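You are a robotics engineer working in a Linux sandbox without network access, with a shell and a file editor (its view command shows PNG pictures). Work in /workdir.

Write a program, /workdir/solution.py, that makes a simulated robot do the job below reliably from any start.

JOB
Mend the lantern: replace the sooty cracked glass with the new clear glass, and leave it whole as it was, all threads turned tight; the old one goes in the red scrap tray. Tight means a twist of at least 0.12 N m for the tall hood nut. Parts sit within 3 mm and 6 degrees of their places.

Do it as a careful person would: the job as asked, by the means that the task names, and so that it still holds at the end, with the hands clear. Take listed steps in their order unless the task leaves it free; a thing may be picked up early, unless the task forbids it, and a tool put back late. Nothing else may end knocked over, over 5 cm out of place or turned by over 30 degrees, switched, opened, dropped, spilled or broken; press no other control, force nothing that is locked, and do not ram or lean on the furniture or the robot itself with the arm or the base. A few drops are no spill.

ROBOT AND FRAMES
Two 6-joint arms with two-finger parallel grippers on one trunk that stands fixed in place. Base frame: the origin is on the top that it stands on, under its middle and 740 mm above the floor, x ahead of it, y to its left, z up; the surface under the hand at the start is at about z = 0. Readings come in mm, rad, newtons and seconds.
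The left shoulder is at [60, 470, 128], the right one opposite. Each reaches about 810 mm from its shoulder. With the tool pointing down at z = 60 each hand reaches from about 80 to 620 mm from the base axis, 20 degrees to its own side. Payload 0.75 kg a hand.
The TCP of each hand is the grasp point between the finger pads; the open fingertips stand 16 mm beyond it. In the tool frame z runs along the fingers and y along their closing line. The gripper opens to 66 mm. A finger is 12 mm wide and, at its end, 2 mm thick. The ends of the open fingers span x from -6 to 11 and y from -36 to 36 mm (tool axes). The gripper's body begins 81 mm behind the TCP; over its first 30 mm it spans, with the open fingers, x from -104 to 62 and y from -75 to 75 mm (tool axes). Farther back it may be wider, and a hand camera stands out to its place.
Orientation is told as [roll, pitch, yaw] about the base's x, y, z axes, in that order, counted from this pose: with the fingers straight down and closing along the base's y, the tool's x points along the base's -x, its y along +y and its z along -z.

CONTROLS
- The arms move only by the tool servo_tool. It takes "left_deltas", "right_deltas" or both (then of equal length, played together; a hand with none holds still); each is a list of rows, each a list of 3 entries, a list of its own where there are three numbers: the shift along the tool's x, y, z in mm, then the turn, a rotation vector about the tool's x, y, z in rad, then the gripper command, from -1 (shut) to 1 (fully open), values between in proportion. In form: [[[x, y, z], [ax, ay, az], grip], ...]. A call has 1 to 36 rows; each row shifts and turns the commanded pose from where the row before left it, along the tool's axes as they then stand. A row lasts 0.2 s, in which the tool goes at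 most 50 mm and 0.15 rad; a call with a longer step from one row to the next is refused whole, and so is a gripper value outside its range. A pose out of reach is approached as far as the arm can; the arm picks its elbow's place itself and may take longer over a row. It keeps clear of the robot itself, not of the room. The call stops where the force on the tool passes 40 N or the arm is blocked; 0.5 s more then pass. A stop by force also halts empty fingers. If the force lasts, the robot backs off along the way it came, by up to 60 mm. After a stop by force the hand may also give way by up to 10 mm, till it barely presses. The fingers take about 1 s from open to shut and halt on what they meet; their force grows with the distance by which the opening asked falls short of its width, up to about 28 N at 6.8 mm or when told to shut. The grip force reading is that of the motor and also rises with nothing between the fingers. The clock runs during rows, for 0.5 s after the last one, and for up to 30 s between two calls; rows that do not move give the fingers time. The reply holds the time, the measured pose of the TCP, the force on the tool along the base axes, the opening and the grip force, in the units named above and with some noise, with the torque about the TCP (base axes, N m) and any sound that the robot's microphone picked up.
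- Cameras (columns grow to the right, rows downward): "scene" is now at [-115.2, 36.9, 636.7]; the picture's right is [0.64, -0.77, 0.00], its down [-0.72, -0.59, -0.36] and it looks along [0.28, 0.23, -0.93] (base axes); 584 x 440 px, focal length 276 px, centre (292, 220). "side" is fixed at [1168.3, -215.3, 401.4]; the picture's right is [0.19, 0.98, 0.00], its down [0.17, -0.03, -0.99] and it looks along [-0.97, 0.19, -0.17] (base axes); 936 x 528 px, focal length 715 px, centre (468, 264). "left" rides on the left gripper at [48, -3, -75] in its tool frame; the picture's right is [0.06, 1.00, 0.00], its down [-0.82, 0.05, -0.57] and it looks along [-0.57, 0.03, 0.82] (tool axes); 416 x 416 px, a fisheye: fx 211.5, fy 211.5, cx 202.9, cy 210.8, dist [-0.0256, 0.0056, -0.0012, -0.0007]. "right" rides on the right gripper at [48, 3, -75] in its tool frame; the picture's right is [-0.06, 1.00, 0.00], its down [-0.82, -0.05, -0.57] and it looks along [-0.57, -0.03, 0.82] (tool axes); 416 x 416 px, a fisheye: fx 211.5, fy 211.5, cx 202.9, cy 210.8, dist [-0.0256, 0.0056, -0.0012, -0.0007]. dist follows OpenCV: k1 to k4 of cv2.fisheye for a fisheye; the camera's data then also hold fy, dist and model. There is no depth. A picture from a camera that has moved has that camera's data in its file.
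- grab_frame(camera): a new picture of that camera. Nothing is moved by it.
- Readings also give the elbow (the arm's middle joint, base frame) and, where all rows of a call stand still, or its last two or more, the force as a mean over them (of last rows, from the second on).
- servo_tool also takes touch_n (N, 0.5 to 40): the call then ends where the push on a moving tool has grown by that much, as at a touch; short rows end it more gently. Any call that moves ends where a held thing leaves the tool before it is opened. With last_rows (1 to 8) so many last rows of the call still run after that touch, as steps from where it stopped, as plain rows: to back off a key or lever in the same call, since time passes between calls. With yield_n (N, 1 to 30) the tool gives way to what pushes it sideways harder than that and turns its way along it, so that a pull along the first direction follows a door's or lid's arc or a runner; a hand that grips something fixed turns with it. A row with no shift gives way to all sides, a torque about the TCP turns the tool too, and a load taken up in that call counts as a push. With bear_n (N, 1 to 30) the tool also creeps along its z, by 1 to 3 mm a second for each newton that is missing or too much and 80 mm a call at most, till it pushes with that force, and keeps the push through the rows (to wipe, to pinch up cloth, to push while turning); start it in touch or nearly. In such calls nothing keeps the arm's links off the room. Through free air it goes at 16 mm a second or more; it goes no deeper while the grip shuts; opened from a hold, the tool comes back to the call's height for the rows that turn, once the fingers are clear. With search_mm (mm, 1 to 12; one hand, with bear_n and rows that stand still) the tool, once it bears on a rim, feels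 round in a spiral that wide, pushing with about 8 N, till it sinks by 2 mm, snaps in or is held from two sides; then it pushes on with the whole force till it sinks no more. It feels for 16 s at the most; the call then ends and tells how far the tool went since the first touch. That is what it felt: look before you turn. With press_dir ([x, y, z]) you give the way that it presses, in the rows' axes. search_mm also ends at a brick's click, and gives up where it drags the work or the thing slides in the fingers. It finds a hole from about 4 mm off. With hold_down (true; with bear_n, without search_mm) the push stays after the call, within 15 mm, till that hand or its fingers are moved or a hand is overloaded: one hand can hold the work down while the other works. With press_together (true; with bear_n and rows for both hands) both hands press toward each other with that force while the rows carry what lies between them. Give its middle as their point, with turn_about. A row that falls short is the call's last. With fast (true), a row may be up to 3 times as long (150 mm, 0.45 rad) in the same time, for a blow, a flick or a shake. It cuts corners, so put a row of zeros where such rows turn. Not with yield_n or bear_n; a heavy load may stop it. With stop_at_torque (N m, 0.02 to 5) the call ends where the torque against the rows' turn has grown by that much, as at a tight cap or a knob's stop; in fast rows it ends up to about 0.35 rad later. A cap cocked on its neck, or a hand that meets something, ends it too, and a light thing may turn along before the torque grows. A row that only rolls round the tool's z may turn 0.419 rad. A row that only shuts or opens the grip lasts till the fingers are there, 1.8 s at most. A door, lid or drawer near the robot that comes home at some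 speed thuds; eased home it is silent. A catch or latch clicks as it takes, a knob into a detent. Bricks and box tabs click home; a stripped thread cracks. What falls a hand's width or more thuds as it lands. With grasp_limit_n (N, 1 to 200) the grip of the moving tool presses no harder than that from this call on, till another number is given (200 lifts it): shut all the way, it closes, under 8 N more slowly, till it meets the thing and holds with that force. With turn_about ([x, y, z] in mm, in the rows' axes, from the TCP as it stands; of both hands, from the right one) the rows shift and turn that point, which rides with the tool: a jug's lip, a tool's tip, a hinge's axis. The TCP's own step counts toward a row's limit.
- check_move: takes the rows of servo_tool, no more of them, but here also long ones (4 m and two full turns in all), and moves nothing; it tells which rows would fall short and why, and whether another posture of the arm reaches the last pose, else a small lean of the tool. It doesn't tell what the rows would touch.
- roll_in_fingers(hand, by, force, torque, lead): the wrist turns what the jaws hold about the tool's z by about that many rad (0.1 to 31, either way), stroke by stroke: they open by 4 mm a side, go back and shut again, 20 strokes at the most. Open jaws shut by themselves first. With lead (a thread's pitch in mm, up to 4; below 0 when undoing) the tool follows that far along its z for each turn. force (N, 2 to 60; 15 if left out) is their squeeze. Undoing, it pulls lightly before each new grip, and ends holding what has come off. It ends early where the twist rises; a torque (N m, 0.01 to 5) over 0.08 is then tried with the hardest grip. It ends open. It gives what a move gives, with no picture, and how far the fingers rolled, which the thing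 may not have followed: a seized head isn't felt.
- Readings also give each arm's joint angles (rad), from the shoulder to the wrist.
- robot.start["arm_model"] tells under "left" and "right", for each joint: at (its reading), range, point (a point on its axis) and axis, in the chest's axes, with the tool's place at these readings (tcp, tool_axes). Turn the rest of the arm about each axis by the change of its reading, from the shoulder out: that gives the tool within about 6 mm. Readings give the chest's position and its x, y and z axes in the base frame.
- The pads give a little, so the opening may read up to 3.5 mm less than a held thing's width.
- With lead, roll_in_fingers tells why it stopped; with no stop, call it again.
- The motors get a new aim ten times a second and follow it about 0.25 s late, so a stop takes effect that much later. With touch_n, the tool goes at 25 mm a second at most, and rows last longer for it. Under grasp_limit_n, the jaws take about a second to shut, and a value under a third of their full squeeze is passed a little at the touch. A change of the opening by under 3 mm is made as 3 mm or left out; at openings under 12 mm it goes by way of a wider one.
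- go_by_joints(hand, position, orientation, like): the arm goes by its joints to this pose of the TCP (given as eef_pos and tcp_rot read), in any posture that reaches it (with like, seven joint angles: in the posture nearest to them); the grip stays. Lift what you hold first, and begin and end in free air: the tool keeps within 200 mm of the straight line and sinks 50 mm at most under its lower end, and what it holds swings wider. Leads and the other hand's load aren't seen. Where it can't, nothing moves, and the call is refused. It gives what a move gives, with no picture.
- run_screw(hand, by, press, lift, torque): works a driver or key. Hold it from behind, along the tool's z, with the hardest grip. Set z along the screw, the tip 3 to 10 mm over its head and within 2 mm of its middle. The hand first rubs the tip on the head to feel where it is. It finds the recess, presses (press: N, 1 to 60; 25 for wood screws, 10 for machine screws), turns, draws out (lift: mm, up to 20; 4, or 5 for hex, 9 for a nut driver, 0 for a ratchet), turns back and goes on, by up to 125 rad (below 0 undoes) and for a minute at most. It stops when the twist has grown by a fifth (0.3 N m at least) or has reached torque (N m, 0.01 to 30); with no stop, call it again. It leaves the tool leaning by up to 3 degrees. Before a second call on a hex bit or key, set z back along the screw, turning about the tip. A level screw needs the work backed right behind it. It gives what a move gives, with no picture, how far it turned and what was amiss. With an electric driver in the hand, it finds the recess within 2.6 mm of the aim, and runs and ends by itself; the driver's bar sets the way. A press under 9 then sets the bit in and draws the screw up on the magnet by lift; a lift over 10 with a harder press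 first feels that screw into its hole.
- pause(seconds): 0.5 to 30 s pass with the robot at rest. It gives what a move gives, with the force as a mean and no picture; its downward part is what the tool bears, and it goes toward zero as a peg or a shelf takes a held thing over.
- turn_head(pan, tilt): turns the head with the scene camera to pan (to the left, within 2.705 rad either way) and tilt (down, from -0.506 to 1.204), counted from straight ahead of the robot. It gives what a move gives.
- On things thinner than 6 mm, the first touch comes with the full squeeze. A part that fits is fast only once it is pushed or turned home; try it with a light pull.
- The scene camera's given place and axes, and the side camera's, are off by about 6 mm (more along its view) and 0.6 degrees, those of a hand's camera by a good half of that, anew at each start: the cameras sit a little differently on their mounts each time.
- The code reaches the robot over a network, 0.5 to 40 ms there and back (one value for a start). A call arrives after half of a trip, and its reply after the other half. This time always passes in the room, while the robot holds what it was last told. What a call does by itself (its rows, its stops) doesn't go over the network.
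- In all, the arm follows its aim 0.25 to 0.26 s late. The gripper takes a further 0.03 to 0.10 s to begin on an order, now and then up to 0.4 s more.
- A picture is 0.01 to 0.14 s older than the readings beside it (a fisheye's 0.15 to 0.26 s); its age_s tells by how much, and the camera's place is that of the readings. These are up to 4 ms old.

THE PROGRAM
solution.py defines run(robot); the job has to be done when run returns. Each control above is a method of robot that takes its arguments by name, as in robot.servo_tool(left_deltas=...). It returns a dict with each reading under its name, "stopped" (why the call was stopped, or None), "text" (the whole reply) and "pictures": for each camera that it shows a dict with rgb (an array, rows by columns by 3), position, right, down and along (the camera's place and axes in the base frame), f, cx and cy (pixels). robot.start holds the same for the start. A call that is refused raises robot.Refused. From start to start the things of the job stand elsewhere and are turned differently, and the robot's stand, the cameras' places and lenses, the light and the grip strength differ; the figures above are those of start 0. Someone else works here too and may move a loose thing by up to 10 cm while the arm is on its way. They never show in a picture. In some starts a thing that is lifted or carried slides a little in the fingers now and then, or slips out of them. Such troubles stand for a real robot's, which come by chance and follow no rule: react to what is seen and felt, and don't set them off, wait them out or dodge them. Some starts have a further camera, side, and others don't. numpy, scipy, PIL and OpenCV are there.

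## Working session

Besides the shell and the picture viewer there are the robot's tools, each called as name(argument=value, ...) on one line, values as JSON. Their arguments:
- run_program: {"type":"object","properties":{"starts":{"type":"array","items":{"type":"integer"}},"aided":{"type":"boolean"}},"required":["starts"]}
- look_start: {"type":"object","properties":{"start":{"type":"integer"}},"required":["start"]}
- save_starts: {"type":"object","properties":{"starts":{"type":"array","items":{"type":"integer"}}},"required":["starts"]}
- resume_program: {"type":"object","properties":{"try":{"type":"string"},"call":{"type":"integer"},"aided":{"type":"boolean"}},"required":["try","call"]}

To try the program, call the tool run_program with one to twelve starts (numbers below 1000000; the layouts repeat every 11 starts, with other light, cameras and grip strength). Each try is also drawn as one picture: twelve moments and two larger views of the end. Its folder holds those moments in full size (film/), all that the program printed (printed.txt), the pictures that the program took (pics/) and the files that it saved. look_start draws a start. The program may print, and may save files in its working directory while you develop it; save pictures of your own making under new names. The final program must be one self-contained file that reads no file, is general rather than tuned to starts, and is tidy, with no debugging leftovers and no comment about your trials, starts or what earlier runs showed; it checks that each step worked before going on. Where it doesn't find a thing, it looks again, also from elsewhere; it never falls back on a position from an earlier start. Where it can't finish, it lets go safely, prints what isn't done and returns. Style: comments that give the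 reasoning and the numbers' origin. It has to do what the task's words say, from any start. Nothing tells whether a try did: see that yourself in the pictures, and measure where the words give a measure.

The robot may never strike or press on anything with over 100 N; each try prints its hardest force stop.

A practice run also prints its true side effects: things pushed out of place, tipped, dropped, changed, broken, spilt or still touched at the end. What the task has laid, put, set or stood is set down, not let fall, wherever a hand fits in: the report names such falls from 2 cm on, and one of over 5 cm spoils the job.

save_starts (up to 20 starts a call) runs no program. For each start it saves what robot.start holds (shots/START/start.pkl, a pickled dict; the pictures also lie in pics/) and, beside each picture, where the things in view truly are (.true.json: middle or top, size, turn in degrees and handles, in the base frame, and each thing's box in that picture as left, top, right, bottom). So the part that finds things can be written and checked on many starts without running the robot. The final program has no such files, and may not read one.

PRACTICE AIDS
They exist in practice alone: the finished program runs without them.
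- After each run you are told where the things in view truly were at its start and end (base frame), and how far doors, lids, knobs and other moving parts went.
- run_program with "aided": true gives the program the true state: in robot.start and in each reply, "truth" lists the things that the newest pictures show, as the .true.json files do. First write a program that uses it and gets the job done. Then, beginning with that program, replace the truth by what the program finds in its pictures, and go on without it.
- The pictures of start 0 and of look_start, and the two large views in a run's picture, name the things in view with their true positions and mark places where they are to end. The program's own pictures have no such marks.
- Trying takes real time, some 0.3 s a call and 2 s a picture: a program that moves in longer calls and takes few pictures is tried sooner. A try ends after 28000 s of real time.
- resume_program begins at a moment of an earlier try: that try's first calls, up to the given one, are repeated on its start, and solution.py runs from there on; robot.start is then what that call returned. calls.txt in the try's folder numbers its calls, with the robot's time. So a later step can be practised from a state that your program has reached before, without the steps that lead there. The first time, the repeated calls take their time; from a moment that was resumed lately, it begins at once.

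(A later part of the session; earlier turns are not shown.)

```bash
cd /workdir && cat src/30_parts.py src/35_fingers.py
```

```text
# ----------------------------------------------------------------------------------------------
# The things of the job.  Each has its origin in the middle of its top.  The sizes were measured
# on pictures of the calibrated hand camera, the colours as Picture.tints gives them.
# ----------------------------------------------------------------------------------------------

def table_green(red, blue, light):
    return ramp(np.hypot(red, blue), 0.09, 0.05) * ramp(light, -1.0, -0.7)


def enamel_green(red, blue, light):
    return ramp(red, -0.15, -0.35)


def brass_yellow(red, blue, light):
    return ramp(blue, -0.25, -0.45) * ramp(red, 0.05, 0.15) * ramp(red + blue, 0.15, 0.0)


def tray_red(red, blue, light):
    return ramp(red, 0.35, 0.5) * ramp(red + blue, 0.3, 0.5) * ramp(light, -1.4, -1.0)


def board_orange(red, blue, light):
    return ramp(red, 0.12, 0.2) * ramp(red, 0.6, 0.5) * ramp(blue, 0.03, -0.05) * ramp(light, -0.9, -0.6)


def paper_white(red, blue, light):
    return ramp(np.minimum(red, blue), 0.02, 0.06) * ramp(red, 0.3, 0.2) * ramp(light, -0.6, -0.3)


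def circles(radii, z, n=24):
    return np.array([(*(r * heading(2 * np.pi * i / n)), z) for r in radii for i in range(n)])


def frames(length, width, insets, z):
    """Points along a rectangle's sides, at each inset from them."""
    return np.array([(*(np.array(p) * s * [length / 2 - d, width / 2 - d]), z) for d in insets for s in (-1, 1)
                     for t in np.linspace(-0.8, 0.8, 6) for p in ((t, 1), (1, t))])


class Kind:
    """What is known beforehand about one kind of thing."""

    def __init__(self, height, radius, shape=None, pattern=None, period=0.0, seat=None, grip=None):
        self.height, self.radius, self.shape, self.pattern = height, radius, shape, pattern
        self.period = period        # the turn after which it looks the same; 0 for a round thing
        self.seat = seat            # the height of its top over the table when it is on the lantern
        if grip:
            # Its width between the pads, the opening to come down with, the TCP's height over its top, and
            # the squeeze in N.
            self.width, self.opening, self.grip_z, self.squeeze = grip

    def span(self, T):
        """The heights of its lowest and of its highest point at the pose T."""
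        slant = np.sqrt(max(1 - T[2, 2] ** 2, 0))
        z = [apply(T, (x, 0, end))[2] + s * r * slant for x, r, *ends in self.shape.solids for end in ends for s in (-1, 1)]
        return min(z), max(z)


STUD_X, STUD_R, HOLE_R = 52.0, 2.9, 3.3


def tank_shape():
    """The deck, the mantle, and the two rods, each with a shoulder for the collar and a chamfered stud above it."""
    shape = Shape().ring(58.0, -83.5).solid(58.0, -86.0, -83.5).solid(12.0, -83.5, -24.0)
    for x in (-STUD_X, STUD_X):
        shape.post(2.6, -80.0, -16.0, x).ring(5.8, -13.3, x).solid(5.8, -16.0, -13.3, x)
        shape.post(STUD_R, -13.0, -1.5, x).ring(1.6, 0.0, x)
    return shape


def glass_shape():
    """A tube's rim."""
    return Shape().ring(29.0, 0.0).ring(26.0, 0.0).solid(29.0, -70.0, 0.0)


def clear_glass_shape():
    """The clear glass's rim is faint.  Inside, its foot and the dark seams of its two rim bands tell how it leans."""
    shape = glass_shape().ring(26.0, -70.0, bore=26.0)
    return shape.ring(29.0, -12.0, dark=True, bore=26.0).ring(29.0, -58.0, dark=True, bore=26.0)


def collar_shape():
    """A tube on a disc with two ears."""
    shape = Shape().ring(15.8, 0.0).ring(19.0, 0.0).solid(19.0, -16.0, 0.0).solid(37.0, -19.0, -16.0)
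    for s in (-1, 1):
        shape.ring(37.0, -16.3, arc=s * np.pi / 2 + np.array([-1.28, 1.28])).ring(HOLE_R, -16.0, s * STUD_X)
        shape.edge((s * 61.0, -5.0, -16.3), (s * 61.0, 5.0, -16.3), 6)
        for y in (-9.0, 9.0):
            shape.edge((s * 38.0, y, -16.3), (s * 57.0, y, -16.3), 12)
        for x in (38.0, 45.0, 52.0):
            shape.solid(9.0, -19.0, -16.0, s * x)
    return shape


def hood_shape():
    """A flat brim with two holes, and a dome."""
    shape = Shape().ring(64.0, -26.6).solid(64.0, -29.0, -26.6).solid(25.0, -26.6, -7.0).solid(16.0, -7.0, -2.0)
    return shape.ring(HOLE_R, -26.6, -STUD_X).ring(HOLE_R, -26.6, STUD_X)


def nut_shape():
    """A knurled head with a bore, on a thinner shank."""
    head = Shape().ring(11.0, 0.0).ring(2.7, 0.0).post(11.0, -12.0, 0.0).ring(11.0, -12.0)
    return head.post(6.5, -30.0, -12.0).ring(6.5, -30.0).ring(2.7, -30.0)


def leaflet_points(across, heights):
    """Points of the leaflet's sheet, which leans back by 31 degrees; across is a list of y."""
    return np.array([(0.6 * z, y, z) for z in heights for y in across])


TANK = Kind(149.0, 66.0, tank_shape(), period=np.pi)
GLASS = Kind(70.0, 29.0, glass_shape(), seat=136.0, grip=(58.0, 66.0, -8.0, 16))
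COLLAR = Kind(19.0, 62.0, collar_shape(), period=np.pi, seat=155.0, grip=(37.6, 52.0, 2.5, 20))
HOOD = Kind(29.0, 64.0, hood_shape(), Pattern(enamel_green, circles((44, 52, 60), -26.6), circles((68, 75), -26.6)),
            np.pi, seat=168.0, grip=(49.7, 66.0, -6.0, 20))
NUT = Kind(30.0, 11.0, nut_shape(), Pattern(brass_yellow, circles((5, 8.5), 0.0, 12), circles((18,), 0.0, 12)),
           seat=172.0, grip=(21.0, 32.0, 3.0, 10))
TRAY = Kind(25.0, 85.0, Shape().box(131.0, 111.0, 25.0, 4.0),
            Pattern(tray_red, frames(130, 110, (6, 16, 35), 0.0), frames(130, 110, (-8, -16), 0.0)), np.pi)
# The board's sides are too dark to show a colour, so its outline is that of its top.
BOARD = Kind(8.0, 78.0, Shape().box(110.0, 110.0, 0.0),
             Pattern(board_orange, frames(110, 110, (4, 12, 30), 0.0), frames(110, 110, (-5, -12), 0.0)), np.pi / 2)
LEAFLET = Pattern(paper_white, leaflet_points(np.linspace(-200, 200, 9), (15, 75, 135, 195, 255)),
                  np.vstack([leaflet_points((-230, 230), (15, 75, 135, 195, 255)),
                             leaflet_points(np.linspace(-200, 200, 5), (-15, 290))]))


def finger_edges(width):
    shape = Shape()
    for s in (-1, 1):
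        for a, b, n in FINGER_EDGES:
            shape.edge(*[(x, s * (y + width / 2), z) for x, y, z in (a, b)], n)
    return shape

FINGER_EDGES = (((6.32, 0.0, 15.46), (1.16, 0.0, 15.3), 6), ((8.99, 3.2, 12.34), (16.43, 19.63, -24.95), 24),
                ((-2.34, 0.24, 12.18), (-21.8, 5.69, -40.51), 30))
FINGER_OUTLINE = np.array([(-1.2, 0, 15.4), (8.4, 0, 15.6), (8.4, 1.9, 15.4), (18, 23, -33), (22, 60, -33), (22, 110, -70),
                           (-20, 60, -75), (-26, 4, -75), (-26, 6.8, -52)])
```

```bash
cd /workdir && cat src/40_arm.py
```

```text
# ----------------------------------------------------------------------------------------------
# The arms.
# ----------------------------------------------------------------------------------------------

def camera_mount(side):
    """The hand camera's nominal pose in the tool frame, from the robot's data."""
    s = 1 if side == "right" else -1
    u, _, v = np.linalg.svd([[-0.06 * s, -0.8167, -0.574], [0.9982, -0.049 * s, -0.0346 * s], [0, -0.575, 0.818]])
    return pose([48.0, 2.8 * s, -74.3], u @ v)


class Calibration:
    """What the pictures have taught about an arm: where its tool and camera truly are.

    The joints' readings are off by amounts that stay the same through a start, shoulder and elbow
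    sag with the reach, and the camera sits off its mount.  These 14 numbers are fitted, along with
    the place of one upright thing (the mark), to sightings of it and of the hand's own fingers.
    """
    SPREAD = np.r_[0.025, 0.015, 0.025, 0.05, 0.025, 0.05,      # joint offsets: together the stated 2 to 6 degrees
                   3.0, 3.0, 7.0, 0.005, 0.005, 0.005,          # camera: the stated 3 mm and 0.3 degrees
                   0.005, 0.01,                                 # sag at full reach
                   8.0, 8.0, 0.2, 0.1]                          # the mark: x, y as surveyed, its known height, its turn
    # What the readings cannot repeat: an encoder step is 0.0015 rad, and the gears have play.
    SLACK = np.diag(np.square([0.35, 0.35, 0.35, 0.003, 0.003, 0.003]))
    FINGER_SLACK = np.diag(np.square([0.15, 0.15, 0.15, 0.002, 0.002, 0.002]))

    def __init__(self, links, side):
        self.links, self.nominal = links, camera_mount(side)
        self.values, self.surveyed = np.zeros(18), np.eye(4)
        self.sightings, self.fingers = [], None

    def error(self, q, v=None):
        """True joint angles less the readings."""
        v = self.values if v is None else v
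        upper, fore = np.sin(q[1] + 0.2), np.sin(q[1] + q[2])
        return v[:6] + np.r_[0, v[12] * (upper + fore) / 2, v[13] * fore, 0, 0, 0]

    def mount(self, v=None):
        return self.nominal @ nudge((self.values if v is None else v)[6:12])

    def mark(self, v=None):
        v = self.values if v is None else v
        return self.surveyed @ pose(v[14:17], rot_z(v[17]))

    def true_pose(self, q, v=None):
        return self.links.forward(q + self.error(q, v))

    def readings_for(self, T):
        q = self.links.inverse(T)
        return q - self.error(q - self.error(q))

    def begin(self, mark):
        """Start afresh on a mark that stands at about this pose."""
        self.surveyed, self.sightings = mark, []
        self.values[14:] = 0

    @staticmethod
    def weights(fit, slack):
        return np.linalg.cholesky(np.linalg.inv(np.linalg.inv(fit.info + 1e-6 * np.eye(6)) + slack)).T

    def saw_mark(self, q, fit):
        """Take in a sighting.  Gives the worst of all sightings' misses, in units of their expected scatter."""
        self.sightings.append((q, inv(fit.pose), self.weights(fit, self.SLACK)))
        return self.solve()

    def saw_fingers(self, fit):
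        self.fingers = fit
        self.solve()

    def solve(self):
        fingers = [(inv(fit.pose), self.weights(fit, self.FINGER_SLACK)) for fit in [self.fingers] if fit]

        def misses(v):
            mount, mark = self.mount(v), self.mark(v)
            return np.concatenate(
                [v / self.SPREAD] + [W @ twist(seen @ inv(mount)) for seen, W in fingers]
                + [W @ twist(seen @ inv(self.true_pose(q, v) @ mount) @ mark) for q, seen, W in self.sightings])

        self.values = least_squares(misses, self.values, x_scale=self.SPREAD, loss="soft_l1", f_scale=2.0, max_nfev=20).x
        return np.abs(misses(self.values)[len(self.values):]).max()


class Arm:
    """An arm that is moved by true poses: calibration and the joints' friction are allowed for."""
    # Half the band in which a joint's friction lets its command move without it, from small steps to and fro.
    PLAY = np.radians([0.1, 0.42, 0.3, 0.16, 0.2, 0.1])

    def __init__(self, robot, side):
        self.robot, self.side = robot, side
        self.links = Linkage(side)
        self.cal, self.calibrated = Calibration(self.links, side), False
        self.load, self.grasp = None, None          # the thing that it holds, and that thing's pose in the tool frame
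        self.take(robot.start)
        self.grip = float(np.clip(self.width / 33.0 - 1, -1, 1))
        self.forget_command()

    # -- state

    def take(self, reply):
        s = self.side
        axes = Rotation.from_euler("xyz", reply[s + "_tcp_rot"]).as_matrix() @ FINGERS_DOWN
        self.q = self.links.inverse(pose(reply[s + "_eef_pos"], axes))
        self.width = reply[s + "_gripper_width"]
        self.force = np.array(reply.get(s + "_mean force", reply[s + "_wrist_force"]))
        self.twisting = -np.array(reply[s + "_ft_torque"]) @ axes[:, 2]     # N m against a roll about the tool's z
        self.reply = reply
        if self.load and self.width < self.load.kind.width - 6:
            self.forget_command()
            raise Slip

    def forget_command(self):
        """After a stop the robot takes the measured pose for the commanded one."""
        self.command, self.lean = self.q.copy(), np.zeros(6)

    @property
    def tool(self):
        return self.cal.true_pose(self.q)

    def azimuth(self, p):
        return bearing(p[:2] - self.links.shoulder[:2])

    def distance(self, p):
        return norm(p[:2] - self.links.shoulder[:2])

    def reaches(self, T):
        return self.links.allows(self.cal.readings_for(T))

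    # -- moving

    def rows(self, commands, step=45.0, turn=0.14):
        """The rows that lead through these joint angles; the robot takes 50 mm and 0.15 rad a row."""
        rows, last = [], self.links.forward(self.command)
        for q in commands:
            for T in straight(last, self.links.forward(q), step, turn):
                change = twist(inv(last) @ T)
                rows.append([change[:3].tolist(), change[3:].tolist(), self.grip])
                last = T
        return rows

    def run_rows(self, rows, **options):
        """Gives why the rows did not run to their end, or None."""
        for i in range(0, len(rows), 36):
            self.take(self.robot.servo_tool(**{self.side + "_deltas": rows[i:i + 36]}, **options))
            if self.reply["stopped"] or "out of reach" in self.reply["text"]:
                why = self.reply["stopped"] or "out of reach"
                self.forget_command()
                if self.load:
                    self.pause(1.0)     # if it has slipped out, the fingers show that by shutting
                return why
        return None

    def send(self, commands, **options):
        """Run through a list of commanded joint angles.  Gives why it stopped, or None."""
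        before, lag = self.q, self.command - self.q
        stopped = self.run_rows(self.rows(commands), **options)
        if not stopped:
            self.command = commands[-1]
            crept = np.clip(self.lean + (self.command - self.q - lag) / self.PLAY, -1, 1)
            self.lean = np.where(np.abs(self.q - before) > np.radians(0.1), np.sign(self.q - before), crept)
        return stopped

    def follow(self, joints, rest=1, **options):
        """Go through the given readings, with each joint's command led by its friction's band."""
        commands, last, lean = [], self.q, self.lean
        bias = self.command - self.q - self.lean * self.PLAY
        for q in joints:
            turning = np.abs(q - last) > np.radians(0.04)
            lean = np.where(turning, np.sign(q - last), lean)
            last = np.where(turning, q, last)
            commands.append(q + bias + lean * self.PLAY)
        return self.send(commands + commands[-1:] * rest, **options)

    def go(self, T, step=10.0, **options):
        """A straight move to the true pose T."""
        return self.follow([self.cal.readings_for(P) for P in straight(self.tool, T, step)], **options)

    def miss(self, T, point):
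        """How far a point of the tool is from where the pose T has it, and the turn that is missing (base axes)."""
        now = self.tool
        return apply(T, point) - apply(now, point), rot_log(T[:3, :3] @ now[:3, :3].T)

    def creep(self, shift, turn, point):
        """A small shift of a point of the tool, and a turn about the vertical, with the wrist's bends left alone.

        Those two joints stick and then jump by half a degree, which is 2 mm at the fingertips.
        """
        now = self.tool
        joints = [0, 1, 2, 5] if turn else [0, 1, 2]
        effects = []
        for j in joints:
            T = self.cal.true_pose(self.q + 1e-4 * np.eye(6)[j])
            effects.append(np.r_[apply(T, point) - apply(now, point), rot_log(T[:3, :3] @ now[:3, :3].T)[2]] / 1e-4)
        q = self.q.copy()
        q[joints] += 0.8 * np.linalg.solve(np.array(effects).T[:len(joints)], np.r_[shift, turn][:len(joints)])
        return self.follow([q], rest=0)

    def settle(self, T, point=(0, 0, 0), within=0.4, arm=0.0, heights=1.2):
        """Small steps till a point of the tool is where the pose T has it.  Gives the miss sideways.

        arm is how far from that point something else has to be in place, so that the turn about the vertical
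        counts too.  The joints stick and slip, so each step is partly chance, and the demand eases as steps are spent.
        """
        force = self.force
        for attempt in range(20):
            shift, turn = self.miss(T, point)
            slack = within * (1 + attempt / 8)
            high, turned = abs(shift[2]) > heights * (1 + attempt / 8), abs(turn[2]) * arm > 0.8 * slack
            if attempt < 4 and norm(turn[:2]) > 0.015:
                stopped = self.follow([self.q + 0.85 * (self.cal.readings_for(T) - self.q)], rest=0)
            elif high or turned or norm(shift[:2]) > slack:
                stopped = self.creep(shift * [1, 1, high], turn[2] * turned, point)
            else:
                break
            if stopped or norm(self.force - force) > 18:        # more than friction: something is in the way
                break
        return norm(self.miss(T, point)[0][:2])

    def lower(self, T, point, entry=0.0, within=0.4, arm=0.0, beyond=7.0):
        """Let what is held down toward the pose T till it bears on something.

        It is steered over its place till it is entry above T, where it meets what guides it; the hand starts
        6 mm or more above that.  Gives the height over T at which it ended.
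        """
        pushes, lags, steered = [], [], False
        trace = []  #D
        for _ in range(150):
            shift = self.miss(T, point)[0]
            height = -shift[2]
            if height < -beyond:
                break
            if not steered and height < entry + 3.5:
                self.settle(moved(T, height * UP), point, within, arm, heights=3.0)
                steered = True
                note('  steered', self.miss(T, point)[0], np.degrees(self.miss(T, point)[1]))  #D
                continue
            if steered and entry and height > entry - 2:
                stopped = self.creep([*shift[:2], -1.8], 0.0, point)
            else:
                above = self.tool if steered else moved(T, height * UP)
                stopped = self.follow([self.cal.readings_for(moved(above, -1.8 * UP))], rest=0)
            trace.append([*self.miss(T, point)[0], self.force[2]])  #D
            if stopped:
                break
            # While it sinks freely, the force reads the joints' friction alone: 3 N or more.  Once it bears, the force
            # grows by 2 N a mm, though it may go on sinking as the thing slides in the fingers.  Where there should be
            # nothing to bear on, it takes more than friction's changes to be believed.
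            sinks = height + self.miss(T, point)[0][2] > 0.9
            excess = self.force[2] - max(np.percentile(pushes or [7.0], 75), 3.0)
            if excess > (6.5 if sinks else 5.0) + 7.0 * (not steered):
                if lags:
                    self.send([self.q + np.median(lags[-5:], axis=0)])      # take the push off before the fingers open
                break
            if sinks and (excess < 3.0 or not steered):
                pushes.append(self.force[2])
                lags.append(self.command - self.q)
        note('  trace', ' | '.join('%.1f %.1f %.1f %.0f' % tuple(t) for t in trace))  #D
        return -self.miss(T, point)[0][2]

    def roll(self, angle, rate=0.4, **options):
        """Turn the wrist alone, about the tool's z, by rate a row at the most."""
        n = int(np.ceil(abs(angle) / rate))
        stopped = self.run_rows([[[0, 0, 0], [0, 0, angle / n], self.grip]] * n, **options) if n else None
        if n and not stopped:
            self.command = self.command + np.r_[np.zeros(5), self.links.sign * angle]
            self.lean = np.r_[self.lean[:5], np.sign(self.links.sign * angle)]
        return stopped

    def open_to(self, width):
        self.grip = float(np.clip(width / 33.0 - 1, -1, 1))
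        self.send([self.command])

    def shut(self, squeeze):
        self.grip = -1.0
        self.send([self.command], grasp_limit_n=squeeze)

    def pause(self, seconds=0.5):
        self.take(self.robot.pause(seconds=seconds))

    def steady_twist(self, n=6):
        """The twist on the wrist as a mean: single readings scatter by 0.025 N m."""
        readings = [self.twisting]
        while len(readings) < n:
            self.pause()
            readings.append(self.twisting)
        return np.mean(readings)

    # -- looking

    def look(self, at_fingers=False):
        """A picture of the hand camera, with its calibrated pose and with the fingers left out."""
        self.pause()        # a picture is up to 0.26 s old, and the arm is as late again
        picture = Picture(self.robot.grab_frame(camera=self.side)["pictures"][self.side])
        if at_fingers:
            self.measure_fingers(picture)
        picture.pose = self.tool @ self.cal.mount()
        for s in (-1, 1):
            corners = (FINGER_OUTLINE + [0, self.width / 2, 0]) * [1, s, 1]
            outline = np.vstack([np.linspace(a, b, 6) for a, b in zip(corners, np.roll(corners, -1, 0))])
            picture.cover(apply(inv(self.cal.mount()), outline))
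        picture.clear[345:] = 0                                     # the gripper's body
        return picture

    def measure_fingers(self, picture):
        """The empty fingers' edges tell where the camera sits on the hand.

        Their ribs make faint edges 3 mm inside the true ones, so the fit with the most contrast of all
        pictures is kept; the fingers stand out best against the pale table.
        """
        shape = finger_edges(self.width)
        starts = search(picture, shape, inv(self.cal.nominal), offsets(9.0, 1.0, np.arange(-18.0, 19.0, 2.0)), 8)
        fit = max((Fit(picture, shape, T, [4, 4, 4, 0.005, 0.005, 0.005], (4, 2.5, 1.5)) for T in starts),
                  key=lambda f: f.contrast)
        note('  fingers', fit.support, fit.contrast, twist(inv(self.cal.nominal) @ inv(fit.pose))[:3])  #D
        if fit.support > 0.88 and fit.contrast > (self.cal.fingers.contrast if self.cal.fingers else 0.7):
            self.cal.saw_fingers(fit)
```

```bash
cd /workdir && cat src/50_room.py; cat dev/harness.py dev/sum.py
```

```text
# ----------------------------------------------------------------------------------------------
# The room: where things are, the ways between them, and the free places on the table.
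# ----------------------------------------------------------------------------------------------

class Thing:
    """One thing of the job.  Its pose is where it was last seen or left, None while it is in a hand."""

    def __init__(self, name, kind, stud=0.0, shape=None):
        self.name, self.kind, self.stud = name, kind, stud      # stud: its x on the lantern
        self.shape = shape or kind.shape                        # how it looks when it is not on the lantern
        self.pose, self.mounted = None, False
        self.seated = True              # false from when it is let go on the lantern till it is seen to be home
        self.rest = kind.height         # the height of its top over the table while it is not on the lantern
        self.rise = 0.0                 # how far it stands above its seat while it is on the lantern
        self.doubt = 0.0                # how far from its pose it may be, as long as no camera has seen it

    def slot(self, rise=None):
        """Its pose in the lantern's frame."""
        return pose([self.stud, 0, self.kind.seat - TANK.height + (self.rise if rise is None else rise)])

    def columns(self):
        """Upright cylinders that enclose it: rows of x, y, radius, bottom and top."""
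        if not stands(self.pose):
            x, y, _ = apply(self.pose, (0, 0, -self.kind.height / 2))
            return [(x, y, np.hypot(self.kind.radius, self.kind.height / 2) + self.doubt, 0.0, self.kind.span(self.pose)[1])]
        solids = self.kind.shape.solids or [(0.0, self.kind.radius, 0.0, 0.0)]
        tops = apply(self.pose, [(x, 0, high) for x, _, _, high in solids])
        return [(x, y, solid[1] + self.doubt, 0.0, z) for (x, y, z), solid in zip(tops, solids)]


def rod(a, b, radius):
    """A slanted rod as a row of upright cylinders."""
    return [(x, y, radius, z - radius, z + radius) for x, y, z in np.linspace(a, b, int(norm(b - a) / radius) + 2)]


class Room:
    # The hand as balls (x, y, z, radius in the tool frame): slide rail, motor, camera and wrist.  They cover
    # the gripper's stated extent, and what the side camera shows of the rest.
    HAND = np.array([(0, 55, -85, 32), (0, -55, -85, 32), (0, 0, -85, 38), (-78, 0, -108, 36), (-40, 0, -115, 30),
                     (50, 0, -80, 18), (0, 0, -140, 36), (0, 0, -195, 40)], float)
    MARGIN = 35.0       # wanted between the arm and all else: an arm not yet calibrated is up to 25 mm off
    CELL = 10.0         # the table map's grid

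    def __init__(self, robot, arms, things):
        self.robot, self.arms, self.things = robot, arms, things
        # The head's mast, which leans back, and the arms' feet: plate, turret and the box behind it.
        self.fixed = [(0, 0, 50, 0, 50), (0, 0, 32, 0, 90)] + rod(90.0 * UP, np.array([-160.0, 0, 560]), 20.0)
        for x, y, _ in (arm.links.shoulder for arm in arms):
            self.fixed += [(x, y, 105, 0, 14), (x, y, 68, 0, 80), (x - 135, y, 70, 0, 58)]
        g = np.arange(-620, 621, self.CELL)
        self.grid = np.dstack(np.meshgrid(g, g, indexing="ij"))
        self.bare = np.zeros(self.grid.shape[:2], bool)         # where the table is known to be bare

    # -- the view from the head

    def overview(self, pans=(0.0, 1.3, -1.3)):
        """Pictures of the head camera; at its steepest tilt three of them cover all that the arms reach."""
        pictures = []
        for pan in pans:
            self.robot.turn_head(pan=pan, tilt=1.2)
            self.robot.pause(seconds=0.5)
            pictures.append(Picture(self.robot.grab_frame(camera="scene")["pictures"]["scene"]))
        return pictures

    def map_table(self, pictures):
        """Note the bare table, and the leaflet's stand, which is the one tall thing that is not of the job."""
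        ground = np.dstack([self.grid, np.zeros(self.bare.shape)])
        views = [picture.share(table_green, ground) for picture in pictures]
        self.bare = sum(match * seen for match, seen in views) > 0.45 * np.maximum(sum(seen for _, seen in views), 1)
        score, stand = LEAFLET.find(pictures, (0, 0, 0), 480, 10.0, np.arange(0, 2 * np.pi, 0.06))
        if score > 0.45:
            sheet = apply(stand, leaflet_points(np.linspace(-200, 200, 15), np.linspace(20, 265, 7)))
            self.fixed += [(x, y, 22, 0, z + 10) for x, y, z in sheet]

    def add_to_map(self, picture):
        """A hand camera sees the table behind what hides it from the head."""
        match, seen = picture.share(table_green, np.dstack([self.grid, np.zeros(self.bare.shape)]))
        self.bare |= seen & (match > 0.6) & (norm(self.grid - picture.pose[:2, 3]) < 300)

    # -- keeping clear

    def obstacles(self, arm, skip=()):
        columns = list(self.fixed)
        for thing in self.things:
            if thing.pose is not None and thing not in skip:
                columns += thing.columns()
        for other in self.arms:
            if other is not arm and other not in skip:
                elbow, wrist, tool = other.links.chain(other.q)
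                columns += rod(other.links.shoulder, elbow, 45.0) + rod(elbow, wrist, 45.0)
                columns += rod(wrist, tool[:3, 3] + 50 * UP, 90.0)
        return np.array(columns, float)

    def balls(self, arm, q):
        """Forearm, hand, fingers and load at the readings q: rows of x, y, z and radius."""
        elbow, wrist, tool = arm.links.chain(q + arm.cal.error(q))
        y = arm.width / 2
        hand = np.vstack([self.HAND, [(0, s * (y + dy), z, r) for s in (-1, 1) for dy, z, r in ((14, -40, 22), (0, 8, 8))]])
        if arm.load:
            kind = arm.load.kind
            rims = apply(arm.grasp, circles((0, kind.radius - 4), 4 - kind.height, 12))
            hand = np.vstack([hand, np.column_stack([rims, np.full(len(rims), 4.0)])])
        middles = np.vstack([np.linspace(elbow, wrist, 6), apply(tool, hand[:, :3])])
        return np.column_stack([middles, np.r_[np.full(6, 35.0), hand[:, 3]]])

    def gaps(self, arm, joints, skip=(), table=False):
        """For each set of readings, the least distance from the arm to anything else; the table counts if asked for."""
        c = np.vstack([self.obstacles(arm, skip)] + [(0, 0, 2000, -100, 0)] * table)
        b = np.array([self.balls(arm, q) for q in joints])[:, :, None]
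        beside = np.hypot(b[..., 0] - c[:, 0], b[..., 1] - c[:, 1]) - c[:, 2]
        above = np.maximum(b[..., 2] - c[:, 4], c[:, 3] - b[..., 2])
        apart = np.hypot(np.maximum(beside, 0), np.maximum(above, 0)) + np.minimum(np.maximum(beside, above), 0)
        return (apart - b[..., 3]).min(axis=(1, 2))

    def route(self, arm, goal):
        """Readings that lead to the tool pose goal: up, across (drawn in toward the shoulder if need be), down."""
        start = arm.tool
        ends = [arm.q, arm.cal.readings_for(goal)]
        if not arm.links.allows(ends[1]):
            raise Trouble("a place is out of the %s arm's reach" % arm.side)
        far = norm(goal[:3, 3] - start[:3, 3]) > 130

        def raised(T, z, within):
            for r in np.arange(min(arm.distance(T[:3, 3]), within), 130, -10):
                q = arm.cal.readings_for(pose([*(arm.links.shoulder[:2] + r * heading(arm.azimuth(T[:3, 3]))), z], T[:3, :3]))
                if arm.links.allows(q):
                    return [q]
            return []

        best = (-np.inf, None)
        level = max(start[2, 3], goal[2, 3], 170.0 * far)       # on a longer way, above all that lies on the table
        for lift, within in itertools.product((0, 25, 55, 90, 140, 200), (600, 400, 300, 210)):
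            z = level + lift
            keys = ends[:1] + raised(start, z, 600) + raised(start, z, within) + raised(goal, z, within)
            keys += raised(goal, z, 600) + ends[1:]
            joints = [arm.q]
            for q in keys[1:]:      # a row takes 0.2 s: these steps make 160 mm a second at a middling reach
                n = int(np.ceil((np.abs(q - joints[-1]) / [0.07, 0.07, 0.07, 0.1, 0.1, 0.12]).max() - 0.05))
                joints += list(np.linspace(joints[-1], q, n + 1)[1:])
            joints = joints[1:] or ends[1:]
            gaps = self.gaps(arm, [arm.q] + joints, table=True)
            places = np.array([arm.cal.true_pose(q)[:3, 3] for q in [arm.q] + joints])
            # Near its two ends a way cannot be much clearer than they are.
            wanted = np.minimum.reduce([np.full(len(gaps), self.MARGIN)] + [
                gaps[i] - 3 + 0.3 * np.maximum(norm(places - places[i]) - 40, 0) for i in (0, -1)])
            spare = (gaps - wanted).min()
            if spare >= 0:
                return joints
            if gaps.min() > min(gaps[0] - 3, gaps[-1] - 3, 8):
                best = max(best, (spare, joints), key=lambda option: option[0])
        if best[1] is None:
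            raise Trouble("the %s arm has no clear way" % arm.side)
        return best[1]

    def travel(self, arm, goal):
        for _ in range(3):
            if not arm.follow(self.route(arm, goal)):
                return
            arm.go(moved(arm.tool, 20 * UP))
        raise Trouble("the %s arm is held up on its way" % arm.side)

    def stow(self, arm):
        """Out of the other arm's way and of the head camera's view: straight ahead of its own shoulder."""
        T = pointing_down(arm.links.shoulder + [240, 0, 200], 0.0)
        if norm(arm.tool[:3, 3] - T[:3, 3]) > 30:
            self.travel(arm, T)

    # -- free places

    def free_places(self, thing, arms, near, kept=()):
        """Places to set a thing down, the best first: in reach of these arms, near a point, off the discs kept."""
        bare = self.bare.copy()
        for x, y, r in [c[:3] for c in self.obstacles(arms[0], skip=[thing]) if c[3] < 60] + list(kept):
            bare &= norm(self.grid - (x, y)) > r
        room = cv2.distanceTransform(np.pad(bare, 1).astype(np.uint8), cv2.DIST_L2, 5)[1:-1, 1:-1] * self.CELL
        room -= thing.kind.radius
        # 30 mm cover the map's error and the open fingers; more is better, as someone may move things about.
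        merit = np.where(room > 30, np.minimum(room, 70) / 50 + np.minimum(room, 120) / 150, -np.inf)
        merit -= norm(self.grid - near[:2]) / 300
        for arm in arms:
            out = self.grid - arm.links.shoulder[:2]
            merit -= 6 / len(arms) * ramp(norm(out), 470, 640) + 2 * ramp(norm(out), 260, 200)
            merit[(norm(out) < 200) | (norm(out) > 640) | (np.abs(np.arctan2(out[..., 1], out[..., 0])) > 2.7)] = -np.inf
        while merit.max() > -np.inf:
            place = self.grid.reshape(-1, 2)[merit.argmax()]
            merit[norm(self.grid - place) < 25] = -np.inf
            yield place
# development only: logs what the program sees and does
import pickle, time, traceback, re, os
LOG=open('log.txt','w',buffering=1)
DEG=np.array([1,1,1,57.3,57.3,57.3])
NOW={'t':0,'call':0,'pic':0,'truth':{},'job':None}
def note(*a):
    with np.printoptions(precision=1,suppress=True,linewidth=200):
        print('[%d %.0fs p%d]'%(NOW['call'],NOW['t'],NOW['pic']),*[('%.2f'%x if isinstance(x,float) else x) for x in a],file=LOG)
class Spy:
    def __init__(s,r): s._r=r; s.start=r.start; s.Refused=r.Refused
    def __getattr__(s,n):
        f=getattr(s._r,n)
        def g(**k):
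            L=f(**k)
            NOW['call']+=1
            if 'time_s' in L: NOW['t']=L['time_s']
            pass
            if L.get('truth') and n=='grab_frame': NOW['truth']=L['truth']
            if L.get('stopped'): note('STOP',n,{a:b for a,b in k.items() if 'deltas' not in a},L['stopped'][:150])
            extra=[l[:200] for l in L['text'].split('\n') if not l.startswith(('time_s','left_','right_','chest','head pan','taken','left joints','right joints','stopped','pictures','paused','waited','stops so far'))]
            if extra and n not in('check_move','grab_frame','pause'): note('TEXT',n,extra)
            return L
        return g
NAMES={'lantern':'tank','tray':'red scrap','board':'board','old glass':'sooty','new glass':'new clear','collar':'collar','hood':'green hood'}
def truth(th):
    name=NAMES.get(th.name,'nut')
    return ' '.join('T(%d,%d,%d y%d t%d)'%(*t['centre'][:2],t['foot_top_z'][1],t['yaw'],t.get('tilt',0)) for t in (NOW['truth'] or []) if name in t['name'] and 'centre' in t)
_look=Arm.look
def look(self,*a,**k):
    p=_look(self,*a,**k); NOW['pic']+=1;j=NOW['job']
    pickle.dump(dict(n=NOW['pic'],side=self.side,rgb=p.rgb.astype(np.uint8),clear=np.packbits(p.clear>0.5),pose=p.pose,mount=self.cal.mount(),q=self.q,width=self.width,truth=NOW['truth'],
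        load=self.load and self.load.name,grasp=self.grasp,things={t.name:(t.pose,t.mounted,t.rise,t.rest) for t in j.room.things},t=NOW['t']),open('pic%03d.pkl'%NOW['pic'],'wb'))
    return p
Arm.look=look
def status(a,tag=''):
    T=a.tool; s=a.side
    note(tag,'p',T[:3,3],'tilt',np.degrees(T[:2,2]),'roll %.2f'%a.q[5],'F',a.force,'tw %.3f'%a.twisting,'w',a.width,a.reply[s+'_gripper_force'])
def save_state(j,i):
    arms=[{k:v for k,v in a.__dict__.items() if k not in('robot','links','cal','reply','load')}|{'load':a.load and a.load.name,'cal':{k:v for k,v in a.cal.__dict__.items() if k not in('links','fingers')}} for a in j.arms]
    things=[{k:v for k,v in t.__dict__.items() if k not in('kind','shape')} for t in j.room.things]
    pickle.dump(dict(arms=arms,things=things,fixed=j.room.fixed,bare=j.room.bare,main=j.main and j.main.side,call=NOW['call']),open('state%02d.pkl'%i,'wb'))
def load_state(j,path):
    d=pickle.load(open(path,'rb'))
    for t,x in zip(j.room.things,d['things']): t.__dict__.update(x)
    for a,x in zip(j.arms,d['arms']):
        a.cal.__dict__.update(x.pop('cal'));a.cal.fingers=None;a.__dict__.update(x);a.load=a.load and [t for t in j.room.things if t.name==a.load][0]
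        if a.side==d['main']: j.main=a
    j.room.fixed,j.room.bare=d['fixed'],d['bare'];NOW['call']=d['call']
def drive(robot,resume=None,last=99):
    """resume=(run dir, step)"""
    j=NOW['job']=Job(Spy(robot));t0=time.time()
    if resume: load_state(j,'/workdir/runs/%s/state%02d.pkl'%resume)
    try:
        for i,(name,step) in enumerate(j.steps()):
            if resume and i<resume[1]: continue
            save_state(j,i);note('STEP',i,name,'real %.0f cpu %.0f'%(time.time()-t0,time.process_time()))
            if i>last: break
            j.do(step)
        else: save_state(j,i+1);note('STEP',i+1,'END')
    except Exception as e:
        note(traceback.format_exc());print('failed',name,repr(e));j.let_go()
    return j
import re,sys,glob,numpy as np
for d in sorted(sum([glob.glob('/workdir/runs/%s*'%r) for r in sys.argv[1:]],[])):
    step=None;out=[];pos={};last=None;cnt={};pic0=0
    L=open(d+'/log.txt').read().split('\n')
    for i,l in enumerate(L):
        m=re.search(r'p(\d+)\] STEP (\d+)',l)
        if m:
            if step is not None: cnt[step]=int(m.group(1))-pic0
            step=int(m.group(2));pic0=int(m.group(1))
            if last: pos[step]=last
        m=re.findall(r'T\((-?\d+),(-?\d+),1[45]\d y(-?\d+) t\d+\)\s*$',l)
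        if m and ('gripped' in l or 'left ' in l or 'TIGHT' in l): last=tuple(map(int,m[-1]))
        if 'SLIP' in l: out.append('%d:SLIP'%step)
        if 'down False' in l: out.append('%d:miss'%step)
        if re.search(r'left .* False',l) and step in(7,8,9) and re.search(r'1[3-7]\d\.\d? ?\] False',l): out.append('%d:ASKEW'%step)
        if 'STOP' in l and 'torque' not in l: out.append('%d:STOP'%step)
        if 'Traceback' in l: out.append('%d:FAIL'%step)
        if 'TIGHT' in l: out.append('tw'+'/'.join(re.findall(r'twist (\S+)','\n'.join(L[i-12:i]))[-3:])+' r'+re.search(r'nut (\S+)',l).group(1))
    ks=sorted(pos);dr=' '.join('%d:%.0f/%d'%(a,np.hypot(pos[b][0]-pos[a][0],pos[b][1]-pos[a][1]),(pos[b][2]-pos[a][2]+90)%180-90) for a,b in zip(ks,ks[1:]) if np.hypot(pos[b][0]-pos[a][0],pos[b][1]-pos[a][1])>3 or abs(pos[b][2]-pos[a][2])>3)
    print(d[-7:],*out,'| drift',dr,'| pics',*[cnt[k] for k in sorted(cnt)][1:14])
```

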